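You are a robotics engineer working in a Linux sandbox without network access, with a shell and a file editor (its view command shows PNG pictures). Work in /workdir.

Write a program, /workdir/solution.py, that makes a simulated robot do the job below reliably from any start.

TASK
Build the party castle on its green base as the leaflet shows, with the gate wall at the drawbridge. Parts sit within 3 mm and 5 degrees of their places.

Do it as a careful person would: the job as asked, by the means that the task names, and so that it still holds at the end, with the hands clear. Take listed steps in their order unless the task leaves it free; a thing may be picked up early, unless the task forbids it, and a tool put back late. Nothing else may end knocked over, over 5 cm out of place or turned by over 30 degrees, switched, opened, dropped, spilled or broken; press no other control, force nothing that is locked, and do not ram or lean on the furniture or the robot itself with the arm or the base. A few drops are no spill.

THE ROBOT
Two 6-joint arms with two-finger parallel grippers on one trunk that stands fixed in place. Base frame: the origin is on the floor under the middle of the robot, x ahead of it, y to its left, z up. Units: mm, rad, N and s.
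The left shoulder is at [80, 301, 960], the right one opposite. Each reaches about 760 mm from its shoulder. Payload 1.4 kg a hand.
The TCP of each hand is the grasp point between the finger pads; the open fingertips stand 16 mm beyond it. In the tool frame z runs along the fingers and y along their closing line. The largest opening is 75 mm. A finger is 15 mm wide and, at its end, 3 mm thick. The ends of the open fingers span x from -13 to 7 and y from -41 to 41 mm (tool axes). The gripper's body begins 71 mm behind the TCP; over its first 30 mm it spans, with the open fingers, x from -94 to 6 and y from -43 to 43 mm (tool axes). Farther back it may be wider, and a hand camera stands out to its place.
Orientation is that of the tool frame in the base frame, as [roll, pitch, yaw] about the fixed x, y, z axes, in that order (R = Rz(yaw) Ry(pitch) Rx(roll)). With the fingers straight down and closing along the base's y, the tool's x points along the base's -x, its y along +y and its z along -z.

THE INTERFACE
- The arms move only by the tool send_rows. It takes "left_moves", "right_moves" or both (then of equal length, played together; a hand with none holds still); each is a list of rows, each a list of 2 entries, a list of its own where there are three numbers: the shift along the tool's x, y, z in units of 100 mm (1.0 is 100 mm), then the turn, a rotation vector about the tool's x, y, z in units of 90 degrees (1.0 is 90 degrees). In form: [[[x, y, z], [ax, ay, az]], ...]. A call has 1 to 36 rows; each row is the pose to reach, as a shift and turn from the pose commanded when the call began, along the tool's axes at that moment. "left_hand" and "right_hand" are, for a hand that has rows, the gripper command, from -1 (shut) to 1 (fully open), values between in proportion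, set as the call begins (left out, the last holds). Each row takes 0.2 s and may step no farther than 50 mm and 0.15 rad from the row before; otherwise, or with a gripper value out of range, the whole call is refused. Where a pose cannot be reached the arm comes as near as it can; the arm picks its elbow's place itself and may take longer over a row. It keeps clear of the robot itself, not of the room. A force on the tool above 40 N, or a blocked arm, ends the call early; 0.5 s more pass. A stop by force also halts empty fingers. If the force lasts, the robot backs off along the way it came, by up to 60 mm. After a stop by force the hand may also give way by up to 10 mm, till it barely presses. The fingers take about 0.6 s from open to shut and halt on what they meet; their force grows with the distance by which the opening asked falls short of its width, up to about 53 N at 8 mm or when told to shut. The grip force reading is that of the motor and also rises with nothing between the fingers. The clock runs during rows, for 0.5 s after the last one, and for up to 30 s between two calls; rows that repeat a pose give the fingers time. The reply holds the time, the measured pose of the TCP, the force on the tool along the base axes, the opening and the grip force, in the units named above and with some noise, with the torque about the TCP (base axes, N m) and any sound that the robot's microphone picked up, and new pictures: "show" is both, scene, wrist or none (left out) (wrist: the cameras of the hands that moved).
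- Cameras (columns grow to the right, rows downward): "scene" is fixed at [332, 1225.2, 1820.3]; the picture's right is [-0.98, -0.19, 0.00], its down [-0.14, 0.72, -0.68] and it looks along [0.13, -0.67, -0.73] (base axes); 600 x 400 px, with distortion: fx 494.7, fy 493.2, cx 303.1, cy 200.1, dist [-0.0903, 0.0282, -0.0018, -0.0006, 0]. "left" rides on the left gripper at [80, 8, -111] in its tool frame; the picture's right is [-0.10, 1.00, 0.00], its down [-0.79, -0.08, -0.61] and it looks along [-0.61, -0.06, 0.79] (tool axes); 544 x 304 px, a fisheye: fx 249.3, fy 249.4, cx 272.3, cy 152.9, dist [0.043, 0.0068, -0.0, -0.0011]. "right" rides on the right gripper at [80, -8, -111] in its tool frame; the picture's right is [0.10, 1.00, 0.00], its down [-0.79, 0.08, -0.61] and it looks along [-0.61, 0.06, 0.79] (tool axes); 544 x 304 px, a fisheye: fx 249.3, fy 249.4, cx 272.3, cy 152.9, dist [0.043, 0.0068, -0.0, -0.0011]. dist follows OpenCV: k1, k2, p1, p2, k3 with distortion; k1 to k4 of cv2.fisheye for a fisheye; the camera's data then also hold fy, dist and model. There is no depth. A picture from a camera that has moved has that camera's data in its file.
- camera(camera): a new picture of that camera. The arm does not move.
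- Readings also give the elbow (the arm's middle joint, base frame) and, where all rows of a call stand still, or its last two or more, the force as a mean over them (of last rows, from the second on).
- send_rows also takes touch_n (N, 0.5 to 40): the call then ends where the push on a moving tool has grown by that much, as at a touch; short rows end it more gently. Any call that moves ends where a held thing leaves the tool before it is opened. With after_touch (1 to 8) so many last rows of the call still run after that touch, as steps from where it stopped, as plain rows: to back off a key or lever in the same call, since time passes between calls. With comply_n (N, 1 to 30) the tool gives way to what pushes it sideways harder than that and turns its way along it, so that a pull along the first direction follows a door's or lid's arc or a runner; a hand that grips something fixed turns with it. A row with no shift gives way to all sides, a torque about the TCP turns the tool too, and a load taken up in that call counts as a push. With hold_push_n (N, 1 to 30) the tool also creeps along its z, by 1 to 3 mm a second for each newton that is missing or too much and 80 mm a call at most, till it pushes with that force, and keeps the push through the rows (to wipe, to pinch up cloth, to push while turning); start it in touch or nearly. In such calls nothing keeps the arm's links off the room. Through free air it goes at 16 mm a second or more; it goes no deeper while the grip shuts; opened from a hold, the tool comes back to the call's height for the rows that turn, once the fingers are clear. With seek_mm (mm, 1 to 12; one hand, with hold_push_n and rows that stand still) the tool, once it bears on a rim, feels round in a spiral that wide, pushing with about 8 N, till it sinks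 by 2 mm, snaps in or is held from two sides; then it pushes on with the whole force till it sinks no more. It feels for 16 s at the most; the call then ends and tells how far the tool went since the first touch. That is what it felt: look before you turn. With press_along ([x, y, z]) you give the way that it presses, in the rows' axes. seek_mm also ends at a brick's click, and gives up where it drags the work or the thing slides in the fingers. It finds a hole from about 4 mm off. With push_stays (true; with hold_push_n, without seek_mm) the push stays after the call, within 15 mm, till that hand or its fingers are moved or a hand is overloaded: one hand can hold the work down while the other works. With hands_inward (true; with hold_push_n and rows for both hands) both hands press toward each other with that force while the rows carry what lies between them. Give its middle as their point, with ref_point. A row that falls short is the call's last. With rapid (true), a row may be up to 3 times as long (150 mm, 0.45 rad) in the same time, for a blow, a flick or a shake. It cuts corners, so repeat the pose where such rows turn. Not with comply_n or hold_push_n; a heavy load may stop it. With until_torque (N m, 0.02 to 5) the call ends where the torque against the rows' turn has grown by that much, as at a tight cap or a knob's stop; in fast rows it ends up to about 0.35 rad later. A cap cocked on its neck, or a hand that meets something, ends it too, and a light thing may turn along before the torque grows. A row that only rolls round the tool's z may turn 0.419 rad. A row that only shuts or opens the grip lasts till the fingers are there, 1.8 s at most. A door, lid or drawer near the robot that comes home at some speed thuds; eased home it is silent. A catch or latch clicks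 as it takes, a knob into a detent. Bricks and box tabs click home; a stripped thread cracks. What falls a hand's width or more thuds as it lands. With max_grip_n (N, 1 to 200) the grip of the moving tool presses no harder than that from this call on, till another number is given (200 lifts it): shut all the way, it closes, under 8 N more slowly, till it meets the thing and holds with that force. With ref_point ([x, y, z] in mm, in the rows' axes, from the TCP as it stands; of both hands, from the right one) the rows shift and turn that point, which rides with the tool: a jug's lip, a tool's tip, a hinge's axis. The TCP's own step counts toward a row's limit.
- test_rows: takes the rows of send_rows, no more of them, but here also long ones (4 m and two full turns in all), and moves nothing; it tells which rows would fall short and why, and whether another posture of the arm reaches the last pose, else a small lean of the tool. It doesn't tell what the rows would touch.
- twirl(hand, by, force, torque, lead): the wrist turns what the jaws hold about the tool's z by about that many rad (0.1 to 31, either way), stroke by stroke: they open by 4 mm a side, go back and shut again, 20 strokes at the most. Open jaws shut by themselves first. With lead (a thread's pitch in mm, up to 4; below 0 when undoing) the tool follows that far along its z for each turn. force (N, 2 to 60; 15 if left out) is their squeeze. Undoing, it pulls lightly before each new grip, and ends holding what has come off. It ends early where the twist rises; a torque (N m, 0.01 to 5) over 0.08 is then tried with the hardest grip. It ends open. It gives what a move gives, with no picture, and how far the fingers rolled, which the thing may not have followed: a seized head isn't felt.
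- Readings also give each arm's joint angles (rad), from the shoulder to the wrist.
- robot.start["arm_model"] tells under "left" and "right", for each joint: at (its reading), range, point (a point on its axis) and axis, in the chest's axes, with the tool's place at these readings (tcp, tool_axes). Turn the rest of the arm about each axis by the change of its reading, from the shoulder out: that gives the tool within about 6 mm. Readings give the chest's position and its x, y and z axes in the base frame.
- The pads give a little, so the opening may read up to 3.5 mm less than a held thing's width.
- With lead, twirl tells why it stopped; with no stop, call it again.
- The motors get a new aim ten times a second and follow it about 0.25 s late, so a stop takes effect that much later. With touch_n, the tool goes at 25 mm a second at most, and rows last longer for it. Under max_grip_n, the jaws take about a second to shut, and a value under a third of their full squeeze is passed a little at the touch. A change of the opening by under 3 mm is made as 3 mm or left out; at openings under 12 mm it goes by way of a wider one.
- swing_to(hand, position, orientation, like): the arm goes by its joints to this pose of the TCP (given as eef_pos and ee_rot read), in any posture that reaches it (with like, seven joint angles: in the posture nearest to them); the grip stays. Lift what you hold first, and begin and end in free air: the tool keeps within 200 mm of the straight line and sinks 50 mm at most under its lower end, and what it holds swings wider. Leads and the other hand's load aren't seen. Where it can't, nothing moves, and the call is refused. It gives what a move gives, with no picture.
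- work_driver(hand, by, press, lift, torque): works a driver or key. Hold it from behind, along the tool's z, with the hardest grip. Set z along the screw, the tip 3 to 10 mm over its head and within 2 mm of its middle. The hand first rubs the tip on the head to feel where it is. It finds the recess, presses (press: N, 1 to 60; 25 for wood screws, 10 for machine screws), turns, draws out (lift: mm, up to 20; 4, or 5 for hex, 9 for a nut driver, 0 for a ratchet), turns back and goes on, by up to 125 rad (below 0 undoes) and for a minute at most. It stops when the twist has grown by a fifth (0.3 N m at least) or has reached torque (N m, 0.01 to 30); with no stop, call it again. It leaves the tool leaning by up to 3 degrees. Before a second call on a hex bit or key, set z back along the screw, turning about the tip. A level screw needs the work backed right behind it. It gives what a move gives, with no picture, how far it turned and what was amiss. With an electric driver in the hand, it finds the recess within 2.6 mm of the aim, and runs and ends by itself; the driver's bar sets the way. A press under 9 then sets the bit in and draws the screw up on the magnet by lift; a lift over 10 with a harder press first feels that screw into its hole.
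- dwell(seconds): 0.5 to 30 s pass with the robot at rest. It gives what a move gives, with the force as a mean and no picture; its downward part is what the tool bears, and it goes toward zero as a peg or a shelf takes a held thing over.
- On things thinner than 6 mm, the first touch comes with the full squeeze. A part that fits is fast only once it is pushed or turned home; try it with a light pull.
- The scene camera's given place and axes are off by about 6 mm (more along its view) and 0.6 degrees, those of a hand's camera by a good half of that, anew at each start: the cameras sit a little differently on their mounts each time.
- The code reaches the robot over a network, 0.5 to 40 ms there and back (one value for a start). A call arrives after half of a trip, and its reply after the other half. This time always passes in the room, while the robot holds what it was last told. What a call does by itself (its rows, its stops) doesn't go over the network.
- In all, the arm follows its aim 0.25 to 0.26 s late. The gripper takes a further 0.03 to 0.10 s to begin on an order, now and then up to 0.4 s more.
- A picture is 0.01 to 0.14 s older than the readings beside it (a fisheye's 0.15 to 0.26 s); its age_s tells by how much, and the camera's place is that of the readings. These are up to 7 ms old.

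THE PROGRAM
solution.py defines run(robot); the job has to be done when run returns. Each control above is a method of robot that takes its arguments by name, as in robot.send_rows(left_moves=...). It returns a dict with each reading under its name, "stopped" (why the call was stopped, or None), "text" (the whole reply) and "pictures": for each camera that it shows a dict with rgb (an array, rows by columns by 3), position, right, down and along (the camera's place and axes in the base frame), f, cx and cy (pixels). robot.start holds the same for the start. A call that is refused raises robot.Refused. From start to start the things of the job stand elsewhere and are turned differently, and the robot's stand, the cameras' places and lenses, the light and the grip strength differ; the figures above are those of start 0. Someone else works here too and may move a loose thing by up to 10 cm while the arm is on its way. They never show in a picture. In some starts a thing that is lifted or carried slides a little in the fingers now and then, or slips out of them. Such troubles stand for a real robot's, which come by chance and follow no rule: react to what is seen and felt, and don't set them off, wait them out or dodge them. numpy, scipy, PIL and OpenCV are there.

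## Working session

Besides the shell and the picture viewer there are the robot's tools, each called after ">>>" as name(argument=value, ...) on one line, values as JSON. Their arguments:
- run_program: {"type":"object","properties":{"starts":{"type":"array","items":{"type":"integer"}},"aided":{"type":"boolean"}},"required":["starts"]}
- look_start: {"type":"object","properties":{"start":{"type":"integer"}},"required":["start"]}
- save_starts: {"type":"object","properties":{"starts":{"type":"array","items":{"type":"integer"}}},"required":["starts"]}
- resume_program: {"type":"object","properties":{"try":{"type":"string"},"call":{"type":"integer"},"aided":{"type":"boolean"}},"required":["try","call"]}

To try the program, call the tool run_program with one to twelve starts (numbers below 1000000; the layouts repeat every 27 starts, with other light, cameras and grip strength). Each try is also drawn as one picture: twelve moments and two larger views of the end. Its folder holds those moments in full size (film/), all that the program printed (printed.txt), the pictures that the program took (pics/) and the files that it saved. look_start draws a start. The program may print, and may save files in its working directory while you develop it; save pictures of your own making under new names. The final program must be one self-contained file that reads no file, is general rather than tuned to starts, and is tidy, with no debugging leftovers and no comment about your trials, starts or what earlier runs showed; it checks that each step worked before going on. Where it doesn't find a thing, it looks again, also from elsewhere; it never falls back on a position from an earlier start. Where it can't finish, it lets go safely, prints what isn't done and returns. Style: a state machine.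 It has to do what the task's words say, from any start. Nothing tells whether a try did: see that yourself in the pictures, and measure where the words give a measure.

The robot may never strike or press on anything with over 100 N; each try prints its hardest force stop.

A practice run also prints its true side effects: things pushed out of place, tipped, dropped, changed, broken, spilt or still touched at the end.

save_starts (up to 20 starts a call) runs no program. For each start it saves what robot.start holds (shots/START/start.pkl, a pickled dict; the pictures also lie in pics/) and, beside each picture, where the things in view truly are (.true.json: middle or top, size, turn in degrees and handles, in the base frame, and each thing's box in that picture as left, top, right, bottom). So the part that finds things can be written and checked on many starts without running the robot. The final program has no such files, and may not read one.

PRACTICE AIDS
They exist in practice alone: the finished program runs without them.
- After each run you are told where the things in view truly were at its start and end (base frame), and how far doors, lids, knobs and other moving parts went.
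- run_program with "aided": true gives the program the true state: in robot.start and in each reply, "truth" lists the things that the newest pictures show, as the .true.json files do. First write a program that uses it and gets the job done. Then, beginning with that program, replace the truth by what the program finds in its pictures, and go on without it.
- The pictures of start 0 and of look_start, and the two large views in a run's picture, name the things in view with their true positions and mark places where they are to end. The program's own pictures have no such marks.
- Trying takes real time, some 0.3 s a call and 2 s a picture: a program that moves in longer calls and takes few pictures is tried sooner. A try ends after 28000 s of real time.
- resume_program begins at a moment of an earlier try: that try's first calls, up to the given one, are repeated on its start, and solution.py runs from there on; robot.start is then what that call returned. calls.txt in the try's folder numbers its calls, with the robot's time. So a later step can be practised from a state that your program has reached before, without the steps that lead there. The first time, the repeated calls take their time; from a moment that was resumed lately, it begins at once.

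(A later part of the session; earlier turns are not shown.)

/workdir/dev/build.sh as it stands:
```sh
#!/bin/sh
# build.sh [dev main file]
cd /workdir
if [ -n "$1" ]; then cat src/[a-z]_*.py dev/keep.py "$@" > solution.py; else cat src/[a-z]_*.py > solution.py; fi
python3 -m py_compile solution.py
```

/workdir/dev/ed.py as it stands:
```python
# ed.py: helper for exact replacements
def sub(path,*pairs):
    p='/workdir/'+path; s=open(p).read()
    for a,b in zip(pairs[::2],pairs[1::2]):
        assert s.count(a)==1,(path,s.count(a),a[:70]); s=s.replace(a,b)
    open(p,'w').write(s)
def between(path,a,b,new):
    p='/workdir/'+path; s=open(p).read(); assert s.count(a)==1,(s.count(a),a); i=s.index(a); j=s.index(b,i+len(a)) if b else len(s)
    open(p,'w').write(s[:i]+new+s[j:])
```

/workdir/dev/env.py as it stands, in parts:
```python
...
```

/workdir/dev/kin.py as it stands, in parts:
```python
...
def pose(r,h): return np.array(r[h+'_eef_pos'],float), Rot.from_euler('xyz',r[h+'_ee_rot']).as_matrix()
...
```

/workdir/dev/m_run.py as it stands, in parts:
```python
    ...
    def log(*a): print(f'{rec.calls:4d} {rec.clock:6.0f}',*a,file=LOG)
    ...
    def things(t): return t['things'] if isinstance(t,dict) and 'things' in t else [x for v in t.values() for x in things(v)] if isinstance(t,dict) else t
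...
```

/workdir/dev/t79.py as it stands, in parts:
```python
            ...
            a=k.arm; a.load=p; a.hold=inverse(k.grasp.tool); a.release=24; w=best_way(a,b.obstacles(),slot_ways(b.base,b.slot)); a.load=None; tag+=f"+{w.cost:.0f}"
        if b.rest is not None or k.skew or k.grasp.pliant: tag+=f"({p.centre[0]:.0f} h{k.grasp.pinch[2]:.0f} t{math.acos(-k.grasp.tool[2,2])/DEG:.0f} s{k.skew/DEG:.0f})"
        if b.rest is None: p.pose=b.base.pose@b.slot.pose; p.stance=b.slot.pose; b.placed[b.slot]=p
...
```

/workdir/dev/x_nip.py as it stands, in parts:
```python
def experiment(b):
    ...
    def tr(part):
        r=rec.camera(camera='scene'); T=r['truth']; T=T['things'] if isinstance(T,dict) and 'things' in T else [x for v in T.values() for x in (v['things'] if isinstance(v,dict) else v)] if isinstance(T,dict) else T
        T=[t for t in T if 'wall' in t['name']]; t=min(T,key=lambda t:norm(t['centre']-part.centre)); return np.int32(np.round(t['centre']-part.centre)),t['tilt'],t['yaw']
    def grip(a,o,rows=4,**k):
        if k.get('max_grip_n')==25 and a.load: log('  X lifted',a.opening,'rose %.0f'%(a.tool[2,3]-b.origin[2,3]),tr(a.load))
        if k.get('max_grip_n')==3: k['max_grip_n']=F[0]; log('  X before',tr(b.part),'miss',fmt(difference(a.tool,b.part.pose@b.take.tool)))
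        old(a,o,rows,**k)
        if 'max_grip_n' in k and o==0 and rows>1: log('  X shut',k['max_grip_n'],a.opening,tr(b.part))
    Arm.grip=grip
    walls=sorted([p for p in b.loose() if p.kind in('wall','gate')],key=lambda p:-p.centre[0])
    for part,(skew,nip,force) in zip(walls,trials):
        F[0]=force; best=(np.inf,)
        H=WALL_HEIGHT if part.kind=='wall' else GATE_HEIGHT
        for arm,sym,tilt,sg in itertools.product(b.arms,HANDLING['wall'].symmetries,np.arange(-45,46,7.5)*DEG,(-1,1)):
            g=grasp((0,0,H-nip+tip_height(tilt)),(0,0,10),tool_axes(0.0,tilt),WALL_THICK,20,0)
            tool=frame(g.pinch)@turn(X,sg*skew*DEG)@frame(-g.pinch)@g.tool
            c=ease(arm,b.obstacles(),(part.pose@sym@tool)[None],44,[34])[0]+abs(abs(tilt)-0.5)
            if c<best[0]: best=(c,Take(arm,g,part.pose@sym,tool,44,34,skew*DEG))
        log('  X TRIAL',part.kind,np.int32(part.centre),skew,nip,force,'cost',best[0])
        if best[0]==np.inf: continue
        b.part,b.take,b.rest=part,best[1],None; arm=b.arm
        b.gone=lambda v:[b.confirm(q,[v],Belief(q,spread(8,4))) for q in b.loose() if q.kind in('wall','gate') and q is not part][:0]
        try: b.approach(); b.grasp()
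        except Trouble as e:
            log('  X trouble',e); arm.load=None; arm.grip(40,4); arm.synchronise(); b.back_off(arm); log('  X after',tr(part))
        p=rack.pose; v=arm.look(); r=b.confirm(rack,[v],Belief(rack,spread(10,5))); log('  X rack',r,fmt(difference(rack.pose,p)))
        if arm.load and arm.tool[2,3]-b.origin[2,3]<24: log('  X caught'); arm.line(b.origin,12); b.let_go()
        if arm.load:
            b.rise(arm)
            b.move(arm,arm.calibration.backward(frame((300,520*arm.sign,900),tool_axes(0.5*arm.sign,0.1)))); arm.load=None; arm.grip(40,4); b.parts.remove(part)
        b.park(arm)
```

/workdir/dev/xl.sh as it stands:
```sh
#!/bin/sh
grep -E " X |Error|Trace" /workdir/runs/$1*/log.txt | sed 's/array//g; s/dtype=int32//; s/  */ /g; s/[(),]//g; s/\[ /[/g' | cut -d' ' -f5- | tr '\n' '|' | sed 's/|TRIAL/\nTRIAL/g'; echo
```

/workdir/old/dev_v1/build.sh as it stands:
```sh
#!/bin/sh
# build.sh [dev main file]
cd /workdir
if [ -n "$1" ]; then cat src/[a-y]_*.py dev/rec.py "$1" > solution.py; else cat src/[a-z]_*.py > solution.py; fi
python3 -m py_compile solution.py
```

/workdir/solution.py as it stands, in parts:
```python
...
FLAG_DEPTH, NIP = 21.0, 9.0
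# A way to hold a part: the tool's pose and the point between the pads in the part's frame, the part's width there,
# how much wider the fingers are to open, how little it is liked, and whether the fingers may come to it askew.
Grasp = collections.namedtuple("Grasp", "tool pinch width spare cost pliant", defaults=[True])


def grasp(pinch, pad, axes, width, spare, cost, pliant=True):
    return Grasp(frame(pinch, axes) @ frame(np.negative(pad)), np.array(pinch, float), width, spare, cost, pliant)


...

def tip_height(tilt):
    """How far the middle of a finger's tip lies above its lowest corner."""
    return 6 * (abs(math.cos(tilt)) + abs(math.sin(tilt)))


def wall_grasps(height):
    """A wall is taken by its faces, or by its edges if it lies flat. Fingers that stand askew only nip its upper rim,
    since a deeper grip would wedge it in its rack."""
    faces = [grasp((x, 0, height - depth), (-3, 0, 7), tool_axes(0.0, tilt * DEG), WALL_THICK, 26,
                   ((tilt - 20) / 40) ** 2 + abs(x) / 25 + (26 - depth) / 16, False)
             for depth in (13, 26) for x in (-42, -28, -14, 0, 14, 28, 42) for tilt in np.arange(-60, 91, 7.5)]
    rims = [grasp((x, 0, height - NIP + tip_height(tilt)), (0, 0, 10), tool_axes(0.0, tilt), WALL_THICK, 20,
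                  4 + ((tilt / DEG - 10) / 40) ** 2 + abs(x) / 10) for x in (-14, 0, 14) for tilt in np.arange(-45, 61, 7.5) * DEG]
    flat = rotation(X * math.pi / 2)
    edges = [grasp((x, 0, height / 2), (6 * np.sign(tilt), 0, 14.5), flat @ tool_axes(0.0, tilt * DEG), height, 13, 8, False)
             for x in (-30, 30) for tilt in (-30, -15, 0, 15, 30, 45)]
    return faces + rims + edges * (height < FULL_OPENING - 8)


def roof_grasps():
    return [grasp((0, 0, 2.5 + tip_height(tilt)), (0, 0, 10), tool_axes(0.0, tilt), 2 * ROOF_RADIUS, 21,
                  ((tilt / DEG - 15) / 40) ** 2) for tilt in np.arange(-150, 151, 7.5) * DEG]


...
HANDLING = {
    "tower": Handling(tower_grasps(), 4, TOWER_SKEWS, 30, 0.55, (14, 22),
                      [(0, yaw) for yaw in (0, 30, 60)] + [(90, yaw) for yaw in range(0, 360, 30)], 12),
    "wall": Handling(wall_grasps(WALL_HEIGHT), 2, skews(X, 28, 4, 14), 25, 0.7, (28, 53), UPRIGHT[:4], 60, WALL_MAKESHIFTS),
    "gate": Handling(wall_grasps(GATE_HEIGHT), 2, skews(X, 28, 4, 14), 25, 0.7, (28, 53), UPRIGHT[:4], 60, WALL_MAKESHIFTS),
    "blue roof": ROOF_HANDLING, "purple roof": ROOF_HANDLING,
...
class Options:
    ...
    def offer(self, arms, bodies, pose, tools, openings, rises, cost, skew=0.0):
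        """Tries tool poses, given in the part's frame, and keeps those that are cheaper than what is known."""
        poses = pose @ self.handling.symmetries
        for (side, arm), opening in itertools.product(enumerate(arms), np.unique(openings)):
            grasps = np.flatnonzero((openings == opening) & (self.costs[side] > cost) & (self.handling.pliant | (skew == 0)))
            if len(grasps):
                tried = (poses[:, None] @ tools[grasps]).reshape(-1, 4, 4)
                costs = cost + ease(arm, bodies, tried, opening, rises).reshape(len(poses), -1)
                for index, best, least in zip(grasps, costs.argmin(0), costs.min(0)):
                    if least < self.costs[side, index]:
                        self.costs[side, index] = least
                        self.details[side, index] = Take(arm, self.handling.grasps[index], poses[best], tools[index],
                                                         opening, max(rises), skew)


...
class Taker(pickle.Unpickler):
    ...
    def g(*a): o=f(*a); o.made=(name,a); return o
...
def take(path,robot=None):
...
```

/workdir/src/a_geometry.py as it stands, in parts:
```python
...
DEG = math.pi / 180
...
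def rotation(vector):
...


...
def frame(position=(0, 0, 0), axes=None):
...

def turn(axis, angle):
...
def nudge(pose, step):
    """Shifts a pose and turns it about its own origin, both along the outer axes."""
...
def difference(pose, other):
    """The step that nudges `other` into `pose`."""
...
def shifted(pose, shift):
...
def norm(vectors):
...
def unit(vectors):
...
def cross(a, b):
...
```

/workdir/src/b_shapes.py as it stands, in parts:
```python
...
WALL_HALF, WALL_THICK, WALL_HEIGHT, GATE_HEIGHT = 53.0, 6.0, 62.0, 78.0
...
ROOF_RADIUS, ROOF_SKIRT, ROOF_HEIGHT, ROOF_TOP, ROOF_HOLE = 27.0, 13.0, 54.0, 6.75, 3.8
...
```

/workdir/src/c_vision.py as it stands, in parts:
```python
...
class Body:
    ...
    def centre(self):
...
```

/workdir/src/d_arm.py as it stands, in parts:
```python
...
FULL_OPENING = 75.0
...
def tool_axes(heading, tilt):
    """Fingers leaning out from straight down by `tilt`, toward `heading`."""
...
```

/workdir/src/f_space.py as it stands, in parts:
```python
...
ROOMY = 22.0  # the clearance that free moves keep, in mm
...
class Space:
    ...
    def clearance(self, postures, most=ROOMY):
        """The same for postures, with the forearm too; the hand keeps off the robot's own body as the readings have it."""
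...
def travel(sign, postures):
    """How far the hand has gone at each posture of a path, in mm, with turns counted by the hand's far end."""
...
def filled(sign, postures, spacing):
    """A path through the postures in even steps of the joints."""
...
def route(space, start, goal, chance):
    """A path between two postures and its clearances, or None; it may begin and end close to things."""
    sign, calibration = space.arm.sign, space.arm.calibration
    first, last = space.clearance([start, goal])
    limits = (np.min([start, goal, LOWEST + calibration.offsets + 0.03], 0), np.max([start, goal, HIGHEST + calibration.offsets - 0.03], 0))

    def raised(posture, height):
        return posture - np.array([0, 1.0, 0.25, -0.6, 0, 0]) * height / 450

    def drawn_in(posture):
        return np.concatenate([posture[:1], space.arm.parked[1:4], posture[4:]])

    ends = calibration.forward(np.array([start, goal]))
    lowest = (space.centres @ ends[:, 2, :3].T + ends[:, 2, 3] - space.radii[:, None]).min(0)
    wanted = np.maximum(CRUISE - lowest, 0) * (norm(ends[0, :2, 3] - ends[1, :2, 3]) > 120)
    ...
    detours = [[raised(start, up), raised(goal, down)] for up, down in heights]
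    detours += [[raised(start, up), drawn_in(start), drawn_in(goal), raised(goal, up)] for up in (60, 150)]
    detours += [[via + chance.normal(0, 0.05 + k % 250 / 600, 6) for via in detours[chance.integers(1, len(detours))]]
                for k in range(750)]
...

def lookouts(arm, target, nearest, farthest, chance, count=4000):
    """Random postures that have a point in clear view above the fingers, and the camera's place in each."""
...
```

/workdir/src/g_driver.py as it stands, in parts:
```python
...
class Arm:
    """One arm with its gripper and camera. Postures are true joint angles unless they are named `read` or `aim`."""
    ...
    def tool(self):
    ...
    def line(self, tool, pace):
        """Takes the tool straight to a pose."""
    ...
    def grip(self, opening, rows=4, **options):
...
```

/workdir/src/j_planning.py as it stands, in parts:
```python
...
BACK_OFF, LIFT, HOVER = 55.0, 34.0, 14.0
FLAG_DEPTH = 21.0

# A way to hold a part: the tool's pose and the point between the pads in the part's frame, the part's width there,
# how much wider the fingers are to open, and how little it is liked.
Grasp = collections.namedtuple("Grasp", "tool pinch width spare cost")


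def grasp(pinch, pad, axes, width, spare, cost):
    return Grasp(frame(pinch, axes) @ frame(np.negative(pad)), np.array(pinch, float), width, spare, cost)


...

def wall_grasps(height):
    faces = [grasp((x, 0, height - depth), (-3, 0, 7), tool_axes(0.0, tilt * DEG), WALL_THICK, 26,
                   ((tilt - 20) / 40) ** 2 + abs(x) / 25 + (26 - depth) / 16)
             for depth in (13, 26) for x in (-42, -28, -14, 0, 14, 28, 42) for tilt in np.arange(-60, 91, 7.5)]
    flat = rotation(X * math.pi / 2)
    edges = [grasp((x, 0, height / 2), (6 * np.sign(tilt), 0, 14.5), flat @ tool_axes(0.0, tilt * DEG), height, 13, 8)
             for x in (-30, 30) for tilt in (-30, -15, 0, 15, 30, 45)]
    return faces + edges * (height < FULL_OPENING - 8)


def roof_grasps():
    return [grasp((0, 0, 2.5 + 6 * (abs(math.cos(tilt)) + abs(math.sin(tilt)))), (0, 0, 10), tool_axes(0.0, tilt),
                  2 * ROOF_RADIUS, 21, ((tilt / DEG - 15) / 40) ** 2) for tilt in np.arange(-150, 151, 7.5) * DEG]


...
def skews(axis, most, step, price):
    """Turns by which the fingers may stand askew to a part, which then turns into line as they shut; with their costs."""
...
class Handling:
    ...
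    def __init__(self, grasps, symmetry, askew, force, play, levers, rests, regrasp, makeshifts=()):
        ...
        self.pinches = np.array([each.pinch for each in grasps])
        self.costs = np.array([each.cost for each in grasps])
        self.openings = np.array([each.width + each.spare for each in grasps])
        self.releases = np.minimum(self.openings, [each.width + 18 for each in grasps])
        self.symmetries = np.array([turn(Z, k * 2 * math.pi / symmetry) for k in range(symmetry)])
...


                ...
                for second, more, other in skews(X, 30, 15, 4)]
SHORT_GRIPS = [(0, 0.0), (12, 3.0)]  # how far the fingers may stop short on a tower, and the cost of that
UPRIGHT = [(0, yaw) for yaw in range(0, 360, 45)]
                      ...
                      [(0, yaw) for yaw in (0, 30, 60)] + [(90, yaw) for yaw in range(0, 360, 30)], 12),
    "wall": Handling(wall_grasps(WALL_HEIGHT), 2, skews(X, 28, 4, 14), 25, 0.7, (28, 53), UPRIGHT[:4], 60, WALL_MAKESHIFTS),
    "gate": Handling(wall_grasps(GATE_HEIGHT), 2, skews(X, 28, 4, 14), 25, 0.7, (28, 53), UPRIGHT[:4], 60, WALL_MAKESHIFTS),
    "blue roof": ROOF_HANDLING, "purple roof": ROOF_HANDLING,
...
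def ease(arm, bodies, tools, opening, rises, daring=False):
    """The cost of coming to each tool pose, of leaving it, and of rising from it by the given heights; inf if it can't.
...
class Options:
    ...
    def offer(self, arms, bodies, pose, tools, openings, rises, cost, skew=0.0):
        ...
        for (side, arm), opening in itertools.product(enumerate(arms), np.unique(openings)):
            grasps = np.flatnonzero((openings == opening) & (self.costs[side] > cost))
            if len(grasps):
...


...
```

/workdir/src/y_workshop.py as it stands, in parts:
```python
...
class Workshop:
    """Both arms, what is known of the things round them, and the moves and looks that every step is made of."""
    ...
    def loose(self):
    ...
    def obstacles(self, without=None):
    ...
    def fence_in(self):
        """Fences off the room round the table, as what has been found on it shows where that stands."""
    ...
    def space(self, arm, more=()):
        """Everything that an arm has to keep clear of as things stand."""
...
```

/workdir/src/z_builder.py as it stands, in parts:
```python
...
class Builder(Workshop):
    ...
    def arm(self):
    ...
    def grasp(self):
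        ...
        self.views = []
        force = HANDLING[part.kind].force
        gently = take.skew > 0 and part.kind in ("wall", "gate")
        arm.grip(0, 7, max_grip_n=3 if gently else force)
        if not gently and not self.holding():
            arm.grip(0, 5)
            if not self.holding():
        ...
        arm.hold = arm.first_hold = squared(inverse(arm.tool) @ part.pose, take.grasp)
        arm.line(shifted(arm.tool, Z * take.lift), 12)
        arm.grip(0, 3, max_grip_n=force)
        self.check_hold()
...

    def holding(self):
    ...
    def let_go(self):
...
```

View /workdir/runs/049_start1/pics/000_right.png

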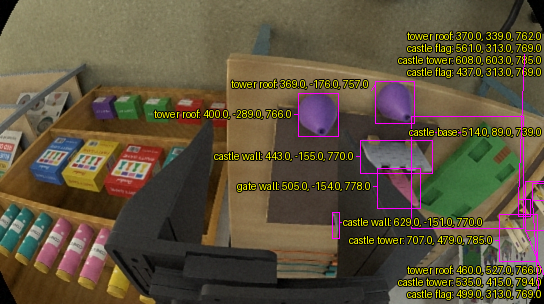

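View /workdir/runs/049_start1/pics/000_scene.png

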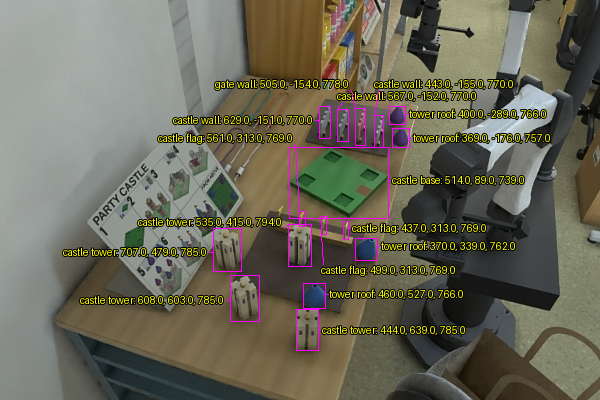

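```bash
cd /workdir && cat > /tmp/e1.py <<'EOF'
exec(open('dev/ed.py').read())
sub('src/j_planning.py',
'''# how much wider the fingers are to open, and how little it is liked.
Grasp = collections.namedtuple("Grasp", "tool pinch width spare cost")
''','''# how much wider the fingers are to open, how little it is liked, and whether the fingers may come to it askew.
Grasp = collections.namedtuple("Grasp", "tool pinch width spare cost pliant", defaults=[True])
''',
'''def grasp(pinch, pad, axes, width, spare, cost):
    return Grasp(frame(pinch, axes) @ frame(np.negative(pad)), np.array(pinch, float), width, spare, cost)
''','''def grasp(pinch, pad, axes, width, spare, cost, pliant=True):
    return Grasp(frame(pinch, axes) @ frame(np.negative(pad)), np.array(pinch, float), width, spare, cost, pliant)
''',
'''((tilt - 20) / 40) ** 2 + abs(x) / 25 + (26 - depth) / 16)''','''((tilt - 20) / 40) ** 2 + abs(x) / 25 + (26 - depth) / 16, False)''',
'''    flat = rotation(X * math.pi / 2)
''','''    rims = [grasp((x, 0, height - NIP + tip_height(tilt)), (0, 0, 10), tool_axes(0.0, tilt), WALL_THICK, 20,
                  4 + ((tilt / DEG - 10) / 40) ** 2 + abs(x) / 10) for x in (-14, 0, 14) for tilt in np.arange(-45, 61, 7.5) * DEG]
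    flat = rotation(X * math.pi / 2)
''',
'''height, 13, 8)''','''height, 13, 8, False)''',
'''    return faces + edges * (height < FULL_OPENING - 8)''','''    return faces + rims + edges * (height < FULL_OPENING - 8)''',
'''def wall_grasps(height):
''','''def tip_height(tilt):
    """How far the middle of a finger's tip lies above its lowest corner."""
    return 6 * (abs(math.cos(tilt)) + abs(math.sin(tilt)))


def wall_grasps(height):
    """A wall is taken by its faces, or by its edges if it lies flat. Fingers that stand askew only nip its upper rim,
    since a deeper grip would wedge it in its rack."""
''',
'FLAG_DEPTH = 21.0\n','FLAG_DEPTH, NIP = 21.0, 10.0\n',
'''    return [grasp((0, 0, 2.5 + 6 * (abs(math.cos(tilt)) + abs(math.sin(tilt)))), (0, 0, 10), tool_axes(0.0, tilt),
                  2 * ROOF_RADIUS, 21, ((tilt / DEG - 15) / 40) ** 2) for tilt in np.arange(-150, 151, 7.5) * DEG]''',
'''    return [grasp((0, 0, 2.5 + tip_height(tilt)), (0, 0, 10), tool_axes(0.0, tilt), 2 * ROOF_RADIUS, 21,
                  ((tilt / DEG - 15) / 40) ** 2) for tilt in np.arange(-150, 151, 7.5) * DEG]''',
'''        self.costs = np.array([each.cost for each in grasps])
''','''        self.costs = np.array([each.cost for each in grasps])
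        self.pliant = np.array([each.pliant for each in grasps])
''',
'''(openings == opening) & (self.costs[side] > cost))''','''(openings == opening) & (self.costs[side] > cost) & (self.handling.pliant | (skew == 0)))''')
sub('src/z_builder.py','''        arm.line(shifted(arm.tool, Z * take.lift), 12)
''','''        for rise in (0, 5, 10, 15, 20) * gently:
            arm.trim(shifted(self.origin, Z * rise))
        arm.line(shifted(self.origin, Z * take.lift), 12)
''')
sub('dev/x_nip.py',"    Arm.grip=grip\n","""    Arm.grip=grip; oldtrim=Arm.trim
    def trim(a,t):
        oldtrim(a,t)
        if a.load: d=difference(a.tool,t); log('  X t','%.0f,%.0f'%(d[:3]@a.load.pose[:3,1]*np.sign(a.load.pose[0,1]),d[2]),a.opening,'L%d'%tr(a.load)[1])
    Arm.trim=trim
""","        b.gone=lambda v:","        Workshop.gone=lambda b,v:","arm.line(b.origin,12); b.let_go()","arm.line(shifted(b.origin,-X*5),12); b.let_go()")
EOF
python3 /tmp/e1.py; echo "[(20,11,3),(16,11,3),(20,14,3),(20,9,4)]" > dev/trials.txt; dev/build.sh dev/m_run.py dev/x_nip.py; tail -12 runs/048_start152/log.txt | cut -c1-100 | grep Trouble
```

```text
    raise Trouble(fault)
<run_path>.Trouble: right hand out of reach, approached as far as the arm can: row 1 (row 1: the arm
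```

>>> resume_program(try="039_start152", call=341, aided=true)

```text
start 152: the program ran to its end; ended at 779 s after 207 calls; force stops 0; side effects: castle wall0 on the floor; castle wall1 on the floor; castle wall2 on the floor; picture: runs/050_start152/film.png
truly, at the start (base frame, mm): castle base middle [502.0, 129.0, 739.0], turned -92.0 degrees; castle tower middle [585.0, 666.0, 752.0], turned -9.0 degrees; castle wall middle [558.0, -118.0, 770.0], turned -73.0 degrees; tower roof middle [421.0, 568.0, 766.0], turned 63.0 degrees; castle flag middle [432.0, 346.0, 769.0], turned -91.0 degrees; castle tower middle [600.0, 454.0, 794.0], turned -50.0 degrees; castle wall middle [439.0, -153.0, 770.0], turned -73.0 degrees; tower roof middle [416.0, -238.0, 766.0], turned -165.0 degrees; castle flag middle [494.0, 345.0, 769.0], turned -91.0 degrees; castle tower middle [726.0, 571.0, 785.0], turned -1.0 degrees; castle wall middle [617.0, -100.0, 770.0], turned -73.0 degrees; tower roof middle [607.0, -283.0, 766.0], turned 8.0 degrees; castle flag middle [556.0, 344.0, 769.0], turned -91.0 degrees; castle tower middle [658.0, 631.0, 785.0], turned 75.0 degrees; gate wall middle [498.0, -135.0, 778.0], turned -73.0 degrees; tower roof middle [389.0, 452.0, 766.0], turned 94.0 degrees
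truly, at the end (base frame, mm): castle base middle [502.0, 129.0, 739.0], turned -92.0 degrees; castle tower middle [579.0, 196.0, 795.0], turned -92.0 degrees; castle wall middle [197.0, -436.0, 3.0], turned -23.0 degrees; tower roof middle [421.0, 568.0, 766.0], turned 63.0 degrees; castle flag middle [432.0, 346.0, 769.0], turned -91.0 degrees; castle tower middle [574.0, 55.0, 795.0], turned -93.0 degrees; castle wall middle [144.0, 435.0, 3.0], turned 78.0 degrees; tower roof middle [406.0, -239.0, 764.0], turned -165.0 degrees; castle flag middle [494.0, 345.0, 769.0], turned -91.0 degrees; castle tower middle [434.0, 61.0, 795.0], turned -2.0 degrees; castle wall middle [141.0, -506.0, 3.0], turned -32.0 degrees; tower roof middle [607.0, -281.0, 766.0], turned 8.0 degrees; castle flag middle [556.0, 344.0, 769.0], turned -91.0 degrees; castle tower middle [439.0, 201.0, 795.0], turned 88.0 degrees; gate wall middle [494.0, -141.0, 756.0], turned -72.0 degrees; tower roof middle [389.0, 452.0, 766.0], turned 94.0 degrees
4 placed
```

```bash
cd /workdir && dev/xl.sh 050
```

```text
TRIAL wall [621 -91 770] 20 11 3 cost 0.9229840404577905|before [-4 -8 0]  0 -73.0 miss [-2.3 0.1 -6.5 -0.1 0.7 0. ]|shut 3 6.7 [-7 -9 0]  10 -73.0|t -00 6.7 L10|t -1-2 7.7 L9|t -4-4 7.2 L10|t -1-1 7.0 L7|t -4-5 5.8 L8|lifted 5.8 rose 20 [-3 -7 -11]  10 -73.0|shut 25 5.0 [-4 -8 -10]  11 -74.0|rack True [-1.7 -0.3 0.5 -0. 0.5 0.8]
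TRIAL wall [560 -111 770] 16 11 3 cost 0.760338268271894|before [-3 -9 1]  0 -73.0 miss [0.3 0.1 -3.3 -0.1 0.2 -0.1]|shut 3 7.2 [-5 -10 1]  6 -73.0|t -00 7.2 L6|t -2-2 7.0 L6|t -2-1 6.7 L7|t -3-3 6.7 L7|t 22 5.5 L15|lifted 5.5 rose 30 [0 -9 -6]  15 -74.0|shut 25 5.0 [1 -9 -7]  15 -74.0|rack True [-2. -0.1 -0.4 0.5 0.3 0.5]
TRIAL gate [499 -129 778] 20 14 3 cost 0.023598775598298816|before [-3 -8 1]  0 -73.0 miss [-0.6 0.3 -2.7 0.1 0. 0.2]|shut 3 11.0 [-3 -8 1]  1 -73.0|t 00 11.0 L1|t -2-3 10.6 L2|trouble stopped in row 3 left hand: the held thing left the tool; the commanded pose is now the measured one|after [-24 -17 -41]  90 -69.0|rack True [-1.7 4.7 -1.6 -0.2 -0.4 -0.5]
TRIAL wall [439 -148 767] 20 9 4 cost 0.023598775598298816|before [-4 -7 2]  0 -73.0 miss [1.4 0.7 -2.7 0.2 0.1 0.1]|shut 4 9.8 [-6 -7 2]  5 -73.0|t 00 9.8 L5|t -20 7.0 L10|t -4-3 6.2 L12|t 1121 6.0 L20|t 10 6.0 L19|lifted 6.0 rose 27 [-3 -7 0]  18 -73.0|shut 25 5.5 [-3 -7 0]  18 -73.0|rack True [3.8 -0. -0.6 0. -0.1 -0.9]|
```

```bash
cd /workdir && cat > dev/t81.py <<'EOF'
exec(open('/workdir/dev/env.py').read())
for s in eval(sys.argv[1]):
    b=take(f'cks4/{s}.pkl')
    for a in b.arms: a.read=a.aim=a.parked.copy()
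    b.fence_in()
    p=sorted([p for p in b.loose() if p.kind in('wall','gate')],key=lambda p:-p.centre[0])[0]; H=WALL_HEIGHT
    for lean in (0,4):
      for t in (30,37.5,45,52.5,60,75):
        out=[]
        for x in (0,20,40):
          G=[grasp((sx*x,0,H-10+tip_height(st*t*DEG)),(0,0,10),tool_axes(0.0,st*t*DEG),6,26,0) for sx in(-1,1) for st in (-1,1)]
          for psi in range(0,45,4):
            T=np.array([sym@frame(g.pinch)@turn(Z,sg*psi*DEG)@turn(X,sl*lean*DEG)@frame(-g.pinch)@g.tool for g in G for sym in HANDLING['wall'].symmetries for sg in(-1,1) for sl in(-1,1)])
            c=[ease(a,b.obstacles(),p.pose@T,36,[20]).min() for a in b.arms]
            if min(c)<8: out.append(f'x{x}:{psi}{"lr"[np.argmin(c)]}'); break
        print(s,'lean',lean,'t',t,*out,end=' | ')
      print(flush=True)
EOF
python3 dev/t81.py "[1,17,18,25]"
```

```text
1 lean 0 t 30 x40:20r | 1 lean 0 t 37.5 x0:32r x20:32r x40:20r | 1 lean 0 t 45 x0:24r x20:16r x40:16r | 1 lean 0 t 52.5 x0:16r x20:16r x40:16r | 1 lean 0 t 60 x0:16r x20:16r x40:12r | 1 lean 0 t 75 | 
1 lean 4 t 30 x0:16r x20:16r x40:16r | 1 lean 4 t 37.5 x0:12r x20:16r x40:16r | 1 lean 4 t 45 x0:16r x20:12r x40:16r | 1 lean 4 t 52.5 x0:12r x20:12r x40:12r | 1 lean 4 t 60 x0:12r x20:12r x40:12r | 1 lean 4 t 75 | 
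17 lean 0 t 30 | 17 lean 0 t 37.5 x20:44r x40:32r | 17 lean 0 t 45 x0:32r x20:28l x40:28l | 17 lean 0 t 52.5 x0:24l x20:24l x40:24r | 17 lean 0 t 60 x0:24l x20:20l x40:20l | 17 lean 0 t 75 | 
17 lean 4 t 30 x40:32r | 17 lean 4 t 37.5 x0:36r x20:36r x40:28r | 17 lean 4 t 45 x0:28r x20:28l x40:24r | 17 lean 4 t 52.5 x0:24l x20:20l x40:20r | 17 lean 4 t 60 x0:24l x20:20l x40:20r | 17 lean 4 t 75 | 
18 lean 0 t 30 x0:40r x20:40r x40:24r | 18 lean 0 t 37.5 x0:28r x20:20r x40:20r | 18 lean 0 t 45 x0:20r x20:16r x40:20r | 18 lean 0 t 52.5 x0:20r x20:16r x40:16r | 18 lean 0 t 60 x0:16r x20:16r x40:12r | 18 lean 0 t 75 | 
18 lean 4 t 30 x0:16r x20:16r x40:16r | 18 lean 4 t 37.5 x0:20r x20:16r x40:16r | 18 lean 4 t 45 x0:16r x20:16r x40:16r | 18 lean 4 t 52.5 x0:12r x20:12r x40:12r | 18 lean 4 t 60 x0:12r x20:12r x40:12r | 18 lean 4 t 75 | 
25 lean 0 t 30 x0:8r x20:8r x40:12r | 25 lean 0 t 37.5 x0:8r x20:8r x40:12r | 25 lean 0 t 45 x0:8r x20:8r x40:8r | 25 lean 0 t 52.5 x0:8r x20:8r x40:8r | 25 lean 0 t 60 x0:8r x20:8r x40:8r | 25 lean 0 t 75 | 
25 lean 4 t 30 x0:4r x20:4r x40:4r | 25 lean 4 t 37.5 x0:4r x20:4r x40:4r | 25 lean 4 t 45 x0:4r x20:4r x40:4r | 25 lean 4 t 52.5 x0:4r x20:4r x40:4r | 25 lean 4 t 60 x0:4r x20:4r x40:4r | 25 lean 4 t 75 | 
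```

```bash
cd /workdir && cat > /tmp/e1.py <<'EOF'
exec(open('dev/ed.py').read())
sub('src/z_builder.py','''        for rise in (0, 5, 10, 15, 20) * gently:
            arm.trim(shifted(self.origin, Z * rise))
''','')
sub('dev/x_nip.py',"np.arange(-45,46,7.5)*DEG","np.array([-60,-52.5,-45,45,52.5,60])*DEG","turn(X,sg*skew*DEG)","turn(Z,sg*skew*DEG)","abs(abs(tilt)-0.5)","abs(abs(tilt)-0.9)")
EOF
python3 /tmp/e1.py; echo "[(24,10,6),(20,10,10),(24,14,6),(20,10,15)]" > dev/trials.txt; dev/build.sh dev/m_run.py dev/x_nip.py
```

```text
(no output)
```

>>> resume_program(try="039_start152", call=341, aided=true)

```text
start 152: the program ran to its end; ended at 675 s after 102 calls; force stops 0; side effects: none; picture: runs/051_start152/film.png
truly, at the start (base frame, mm): castle base middle [502.0, 129.0, 739.0], turned -92.0 degrees; castle tower middle [585.0, 666.0, 752.0], turned -9.0 degrees; castle wall middle [558.0, -118.0, 770.0], turned -73.0 degrees; tower roof middle [421.0, 568.0, 766.0], turned 63.0 degrees; castle flag middle [432.0, 346.0, 769.0], turned -91.0 degrees; castle tower middle [600.0, 454.0, 794.0], turned -50.0 degrees; castle wall middle [439.0, -153.0, 770.0], turned -73.0 degrees; tower roof middle [416.0, -238.0, 766.0], turned -165.0 degrees; castle flag middle [494.0, 345.0, 769.0], turned -91.0 degrees; castle tower middle [726.0, 571.0, 785.0], turned -1.0 degrees; castle wall middle [617.0, -100.0, 770.0], turned -73.0 degrees; tower roof middle [607.0, -283.0, 766.0], turned 8.0 degrees; castle flag middle [556.0, 344.0, 769.0], turned -91.0 degrees; castle tower middle [658.0, 631.0, 785.0], turned 75.0 degrees; gate wall middle [498.0, -135.0, 778.0], turned -73.0 degrees; tower roof middle [389.0, 452.0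, 766.0], turned 94.0 degrees
truly, at the end (base frame, mm): castle base middle [502.0, 129.0, 739.0], turned -92.0 degrees; castle tower middle [579.0, 196.0, 795.0], turned -92.0 degrees; castle wall middle [532.0, -120.0, 756.0], turned -76.0 degrees; tower roof middle [421.0, 568.0, 766.0], turned 63.0 degrees; castle flag middle [432.0, 346.0, 769.0], turned -91.0 degrees; castle tower middle [574.0, 55.0, 795.0], turned -93.0 degrees; castle wall middle [439.0, -154.0, 770.0], turned -74.0 degrees; tower roof middle [416.0, -238.0, 766.0], turned -165.0 degrees; castle flag middle [494.0, 345.0, 769.0], turned -91.0 degrees; castle tower middle [434.0, 61.0, 795.0], turned -2.0 degrees; castle wall middle [617.0, -99.0, 770.0], turned -73.0 degrees; tower roof middle [607.0, -283.0, 766.0], turned 8.0 degrees; castle flag middle [556.0, 344.0, 769.0], turned -91.0 degrees; castle tower middle [439.0, 201.0, 795.0], turned 88.0 degrees; gate wall middle [498.0, -135.0, 778.0], turned -73.0 degrees; tower roof middle [389.0, 452.0, 766.0], turned 94.0 degrees
4 placed
```

```bash
cd /workdir && dev/xl.sh 051
```

```text
TRIAL wall [621 -91 770] 24 10 6 cost 1.466333520535656|before [-2 -8 2]  0 -73.0 miss [-1.8 2.6 -7.2 0.7 0.7 0.1]|shut 6 17.0 [-3 -9 2]  2 -73.0|trouble stopped in row 6 left hand: the held thing left the tool; the commanded pose is now the measured one|after [-2 -7 -27]  0 -73.0|rack True [-1.4 0.6 -2.1 0.7 0.9 -0.5]
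TRIAL wall [556 -99 776] 20 10 10 cost 0.278323541016621|before [-2 -8 0]  0 -73.0 miss [-0.6 0.2 -1.7 0. 0.2 0. ]|shut 10 12.2 [-2 -8 0]  1 -74.0|trouble stopped in row 6 right hand: the held thing left the tool; the commanded pose is now the measured one|after [-30 -9 -49]  90 -76.0|rack None [0. 0. 0. 0. 0. 0.]
TRIAL gate [499 -127 776] 24 14 6 cost 0.6314176053345997|before [-1 -7 1]  0 -74.0 miss [-1.2 0. -2.5 0.3 0.3 0.2]|shut 6 15.4 [-3 -8 1]  4 -73.0|trouble stopped in row 6 left hand: the held thing left the tool; the commanded pose is now the measured one|after [0 -7 -29]  0 -73.0|rack True [-0.1 0.2 0.1 0.1 -0.2 0.3]
TRIAL wall [441 -146 769] 20 10 15 cost 0.18128195422257967|before [-3 -7 0]  0 -73.0 miss [-0.4 1.2 0.4 0.2 -0. 0.1]|shut 15 11.5 [-3 -7 0]  0 -74.0|trouble stopped in row 4 right hand: the held thing left the tool; the commanded pose is now the measured one|after [-7 -9 -37]  0 -74.0|rack None [0. 0. 0. 0. 0. 0.]|
```

```bash
cd /workdir && grep -h "side effects" -r runs/039_start196/*.txt | head -2 | cut -c1-400; ls runs/039_start196 | head -8; cat > /tmp/e1.py <<'EOF'
exec(open('dev/ed.py').read())
sub('dev/x_nip.py',"np.array([-60,-52.5,-45,45,52.5,60])*DEG","np.arange(-45,46,7.5)*DEG","turn(Z,sg*skew*DEG)","turn(X,sg*skew*DEG)","abs(abs(tilt)-0.9)","abs(abs(tilt)-0.5)",
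"(skew,nip,force) in","(skew,nip,force,drag) in","skew,nip,force,'cost'","skew,nip,force,drag,'cost'","F[0]=force;","F[0]=force; F[1:]=[drag];",
"    Arm.trim=trim\n","""    Arm.trim=trim; oldline=Arm.line
    def line(a,t,pace):
        if not(a.load and norm(t[:3,3]-b.origin[:3,3]-Z*34)<0.1): return oldline(a,t,pace)
        P=b.origin@a.hold; up=P[:3,2]; back=unit(up*[1,1,0]); ax=cross(back,Z); start=b.origin
        near=[q for q in b.loose() if q.kind in('wall','gate')]
        if F[1]:
            start=nudge(start,np.r_[back*F[1],ax*F[1]/240]); oldline(a,start,8); up=(start@a.hold)[:3,2]
        for h in (0,15,30,45,60,75):
            goal=shifted(start,up*h)
            if h: oldline(a,goal,8)
            w=tr(a.load); log('  X h%d'%h,'sag%.0f'%(goal[2,3]-a.tool[2,3]),a.opening,'L%d'%w[1],'dz%d'%w[0][2],*([tr(near[0])[0]] if near else []))
    Arm.line=line
""")
EOF
python3 /tmp/e1.py; echo "[(18,26,25,0),(14,26,25,0),(16,26,25,20),(13,26,25,20)]" > dev/trials.txt; dev/build.sh dev/m_run.py dev/x_nip.py
```

```text
calls.txt
ck_1073.pkl
ck_1076.pkl
ck_1155.pkl
ck_1158.pkl
ck_118.pkl
ck_1243.pkl
ck_1252.pkl
```

>>> resume_program(try="039_start152", call=341, aided=true)

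```text
start 152: the program ran to its end; ended at 684 s after 136 calls; force stops 0; side effects: castle wall0 on the floor; castle wall2 on the floor; castle wall3 on the floor; picture: runs/052_start152/film.png
truly, at the start (base frame, mm): castle base middle [502.0, 129.0, 739.0], turned -92.0 degrees; castle tower middle [585.0, 666.0, 752.0], turned -9.0 degrees; castle wall middle [558.0, -118.0, 770.0], turned -73.0 degrees; tower roof middle [421.0, 568.0, 766.0], turned 63.0 degrees; castle flag middle [432.0, 346.0, 769.0], turned -91.0 degrees; castle tower middle [600.0, 454.0, 794.0], turned -50.0 degrees; castle wall middle [439.0, -153.0, 770.0], turned -73.0 degrees; tower roof middle [416.0, -238.0, 766.0], turned -165.0 degrees; castle flag middle [494.0, 345.0, 769.0], turned -91.0 degrees; castle tower middle [726.0, 571.0, 785.0], turned -1.0 degrees; castle wall middle [617.0, -100.0, 770.0], turned -73.0 degrees; tower roof middle [607.0, -283.0, 766.0], turned 8.0 degrees; castle flag middle [556.0, 344.0, 769.0], turned -91.0 degrees; castle tower middle [658.0, 631.0, 785.0], turned 75.0 degrees; gate wall middle [498.0, -135.0, 778.0], turned -73.0 degrees; tower roof middle [389.0, 452.0, 766.0], turned 94.0 degrees
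truly, at the end (base frame, mm): castle base middle [502.0, 129.0, 739.0], turned -92.0 degrees; castle tower middle [579.0, 196.0, 795.0], turned -92.0 degrees; castle wall middle [613.0, -890.0, 3.0], turned -119.0 degrees; tower roof middle [421.0, 568.0, 766.0], turned 63.0 degrees; castle flag middle [432.0, 346.0, 769.0], turned -91.0 degrees; castle tower middle [574.0, 55.0, 795.0], turned -93.0 degrees; castle wall middle [389.0, -152.0, 770.0], turned -69.0 degrees; tower roof middle [358.0, -247.0, 763.0], turned -156.0 degrees; castle flag middle [494.0, 345.0, 769.0], turned -91.0 degrees; castle tower middle [434.0, 61.0, 795.0], turned -2.0 degrees; castle wall middle [240.0, -456.0, 3.0], turned 151.0 degrees; tower roof middle [561.0, -273.0, 766.0], turned 11.0 degrees; castle flag middle [556.0, 344.0, 769.0], turned -91.0 degrees; castle tower middle [439.0, 201.0, 795.0], turned 88.0 degrees; tower roof middle [389.0, 452.0, 766.0], turned 94.0 degrees; castle flag middle [618.0, 343.0, 769.0], turned -91.0 degrees
4 placed
```

```bash
cd /workdir && dev/xl.sh 052
```

```text
TRIAL wall [621 -91 770] 18 26 25 0 cost 4.1711522847774285|before [-5 -9 0]  0 -73.0 miss [1.1 0.2 0.7 0.1 -0.2 0.1]|shut 25 7.7 [-8 -10 0]  10 -73.0|h0 sag0 7.7 L10 dz0 [-3 -6 -1]|h15 sag8 6.5 L12 dz2 [-6 -7 2]|h30 sag12 5.8 L14 dz2 [-9 -8 7]|h45 sag15 5.5 L16 dz3 [-12 -9 12]|h60 sag6 5.5 L16 dz2 [-5 -6 -1]|h75 sag1 5.5 L17 dz2 [-4 -6 -1]|lifted 5.5 rose 71 [-4 -8 2]  17 -74.0|shut 25 5.5 [-4 -8 2]  17 -74.0|rack True [-1.4 1. 0.1 -0. 0.5 0.8]
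TRIAL wall [560 -110 770] 14 26 25 0 cost 16.34535946384519|before [-4 -8 0]  0 -73.0 miss [0.3 0.1 0.7 0. -0.1 0.1]|shut 25 6.2 [-7 -9 0]  9 -73.0|h0 sag0 6.2 L9 dz0 [-5 -9 -7]|h15 sag9 5.8 L10 dz2 [-9 -10 -3]|h30 sag19 5.5 L10 dz2 [-21 -14 -1]|h45 sag-1 5.5 L13 dz1 [-22 -14 -7]|h60 sag3 5.5 L12 dz1 [-22 -14 -7]|h75 sag5 5.5 L12 dz1 [-22 -14 -7]|lifted 5.5 rose 69 [-4 -7 1]  12 -73.0|shut 25 5.5 [-3 -7 2]  12 -73.0|rack True [-16.7 -2.2 -0.4 -0.1 -0.4 0.4]
TRIAL gate [502 -125 784] 16 26 25 20 cost 0.0422530149493769|before [-2 -9 -2]  0 -72.0 miss [0.9 0.7 0.2 0.3 0.2 0.2]|shut 25 6.7 [-5 -11 -2]  9 -72.0|h0 sag-1 5.5 L9 dz-1 [-8 -9 0]|h15 sag13 5.5 L9 dz-1 [-14 -9 0]|h30 sag26 5.5 L8 dz0 [-24 -7 1]|h45 sag35 5.5 L8 dz-1 [19 17 17]|h60 sag10 5.5 L9 dz-1 [-36 -1 0]|h75 sag8 5.5 L9 dz-1 [-36 -1 0]|lifted 5.5 rose 66 [-2 -10 -1]  9 -71.0|shut 25 5.5 [-1 -10 -1]  9 -71.0|rack True [-7. 1.1 -20.3 -2.4 0.7 0.4]
TRIAL wall [424 -151 770] 13 26 25 20 cost 0.023598775598298816|rack True [-17.9 22.1 14.7 -2.2 0.7 -2. ]|
```

```bash
cd /workdir && cp old/src_039/*.py src/ && cat > /tmp/e1.py <<'EOF'
exec(open('dev/ed.py').read())
sub('src/j_planning.py',
'wall_grasps(WALL_HEIGHT), 2, skews(X, 28, 4, 14),','wall_grasps(WALL_HEIGHT), 2, WALL_SKEWS,',
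'wall_grasps(GATE_HEIGHT), 2, skews(X, 28, 4, 14),','wall_grasps(GATE_HEIGHT), 2, WALL_SKEWS,',
'''SHORT_GRIPS = [''','''RACK_PLAY = 5 * DEG  # a wall that is taken more askew than this wedges in its rack
WALL_SKEWS = [(twist, cost + (30 if angle > RACK_PLAY else 4), angle) for twist, cost, angle in skews(X, 24, 4, 14)]
SHORT_GRIPS = [''')
sub('src/z_builder.py','''        force = HANDLING[part.kind].force
        gently = take.skew > 0 and part.kind in ("wall", "gate")
        arm.grip(0, 7, max_grip_n=3 if gently else force)
        if not gently and not self.holding():
''','''        wedged = take.skew > RACK_PLAY and part.kind in ("wall", "gate")
        arm.grip(0, 7, max_grip_n=HANDLING[part.kind].force)
        if not wedged and not self.holding():
''','''        arm.line(shifted(arm.tool, Z * take.lift), 12)
        arm.grip(0, 3, max_grip_n=force)
''','''        lifted = shifted(self.origin, Z * take.lift)
        arm.line(lifted, 12)
        if wedged:  # the rack tips up with the wall at first, and lets go as that is drawn on
            arm.line(shifted(lifted, (15 + 2 * take.skew / DEG) * part.pose[:3, 2]), 8)
        arm.grip(0, 3)
''')
between('src/f_space.py','    detours += [[raised(start, up), drawn_in(start)','def lookouts(','''    tries = [(vias, 2 * ROOMY, 0.3) for vias in detours]
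    detours += [[raised(start, up), drawn_in(start), drawn_in(goal), raised(goal, up)] for up in (60, 150)]
    detours += [[via + chance.normal(0, 0.05 + k % 250 / 600, 6) for via in detours[chance.integers(1, len(detours))]]
                for k in range(750)]
    tries += [(vias, np.interp(k, (250, 750), (ROOMY, ROOMY / 2)), 0.12) for k, vias in enumerate(detours)]
    for vias, room, slope in tries:
        path = filled(sign, [start, *np.clip(vias, *limits), goal], 14)
        gone = travel(sign, path)
        needed = np.minimum(room, np.minimum(first + slope * gone, last + slope * (gone[-1] - gone))) - 1.5
        if (space.clearance(path[2::5], room) >= needed[2::5]).all() if len(path) > 2 else True:
            clearances = space.clearance(path, 2 * ROOMY)
            if (clearances >= needed).all():
                return path, clearances
    return None


''')
sub('src/f_space.py','''    first, last = space.clearance([start, goal])''','''    first, last = space.clearance([start, goal], 2 * ROOMY)''',
'''"""A path between two postures and its clearances, or None; it may begin and end close to things."""''','''"""A path between two postures and its clearances, or None; it may begin and end close to things.
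    Ways with room for a part that has slid in the fingers are tried first."""''')
EOF
python3 /tmp/e1.py; echo "parts=99 troubles=8 views=1" > dev/options.txt; dev/build.sh dev/m_run.py; sed -i 's/ or k.grasp.pliant//' dev/t79.py; cat dev/t75.py | head -30; (timeout 550 python3 dev/t79.py "[1,17,18,5,22]" > /tmp/a.txt 2>&1 &) ; timeout 550 python3 dev/t79.py "[6,11,25,21,7,4]" > /tmp/b.txt 2>&1; sleep 3; cat /tmp/a.txt /tmp/b.txt
```

```text
exec(open('/workdir/dev/replay.py').read())
for r,n in eval(sys.argv[1]):
    R=Run(r); b=R.ck(n); print(r,n)
    class Done(Exception): pass
    f0=route
    def route(space,start,goal,chance):
        t=time.time(); f=f0(space,start,goal,chance); a=space.arm
        print(a.side,'route',bool(f),round(time.time()-t,1),'start',start,'goal',goal)
        if f:
            for q,c in list(zip(*f))[::3]:
                cs=[(round(Space.clearance(type('S',(Space,),{'__init__':lambda s:s.__dict__.update(space.__dict__,bodies=[o])})(),[q],44)[0]),getattr(o,'kind','')) for o in space.bodies]
                print('  ',q,np.int32(a.calibration.forward(q)[:3,3]),'lee %.2f'%a.calibration.leeway(q),round(c),min(cs))
        return f
    def send(a,aims,*x,**k):
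        a.aim=a.read=aims[-1]
        if a.load: a.load.pose=a.tool@a.hold
    Arm.send=send; Arm.synchronise=lambda a:0; Arm.look=lambda a:None
    b.carry(); b.post_observer(); route=f0
1 Wl0+0 Wr2+10 Wr39+2(625 h49 t38 s16) Gr0+0 41s
17 Wl0+2 Wl2+10 Wr43+3(621 h36 t38 s20) Gl0+2 40s
18 Wl0+3 Wr3+10 Wr38+0(633 h49 t23 s16) Gr0+0 47s
5 Wr2+0 Wr1+10 Wl0+10 Gr0+0 45s
22 Wl0+0 Wr1+3 Wl0+14 Gr0+0 36s
6 Wr0+0 Wr6+0(587 h49 t23 s4) Wr2+18 Gr0+0 45s
11 Wr0+0 Wl0+0 Wr6+2(570 h36 t15 s4) Gr0+2 60s
25 Wr0+0 Wl1+6 Wr21+18(614 h36 t45 s4) Gr0+0 35s
21 Wl0+0 Wr0+0 Wl1+5 Gr0+0 51s
7 Wr0+0 Wr2+3 Wl0+2 Gr0+0 26s
4 Wr0+0 Wl0+2 Wr1+10 Gr0+0 15s
```

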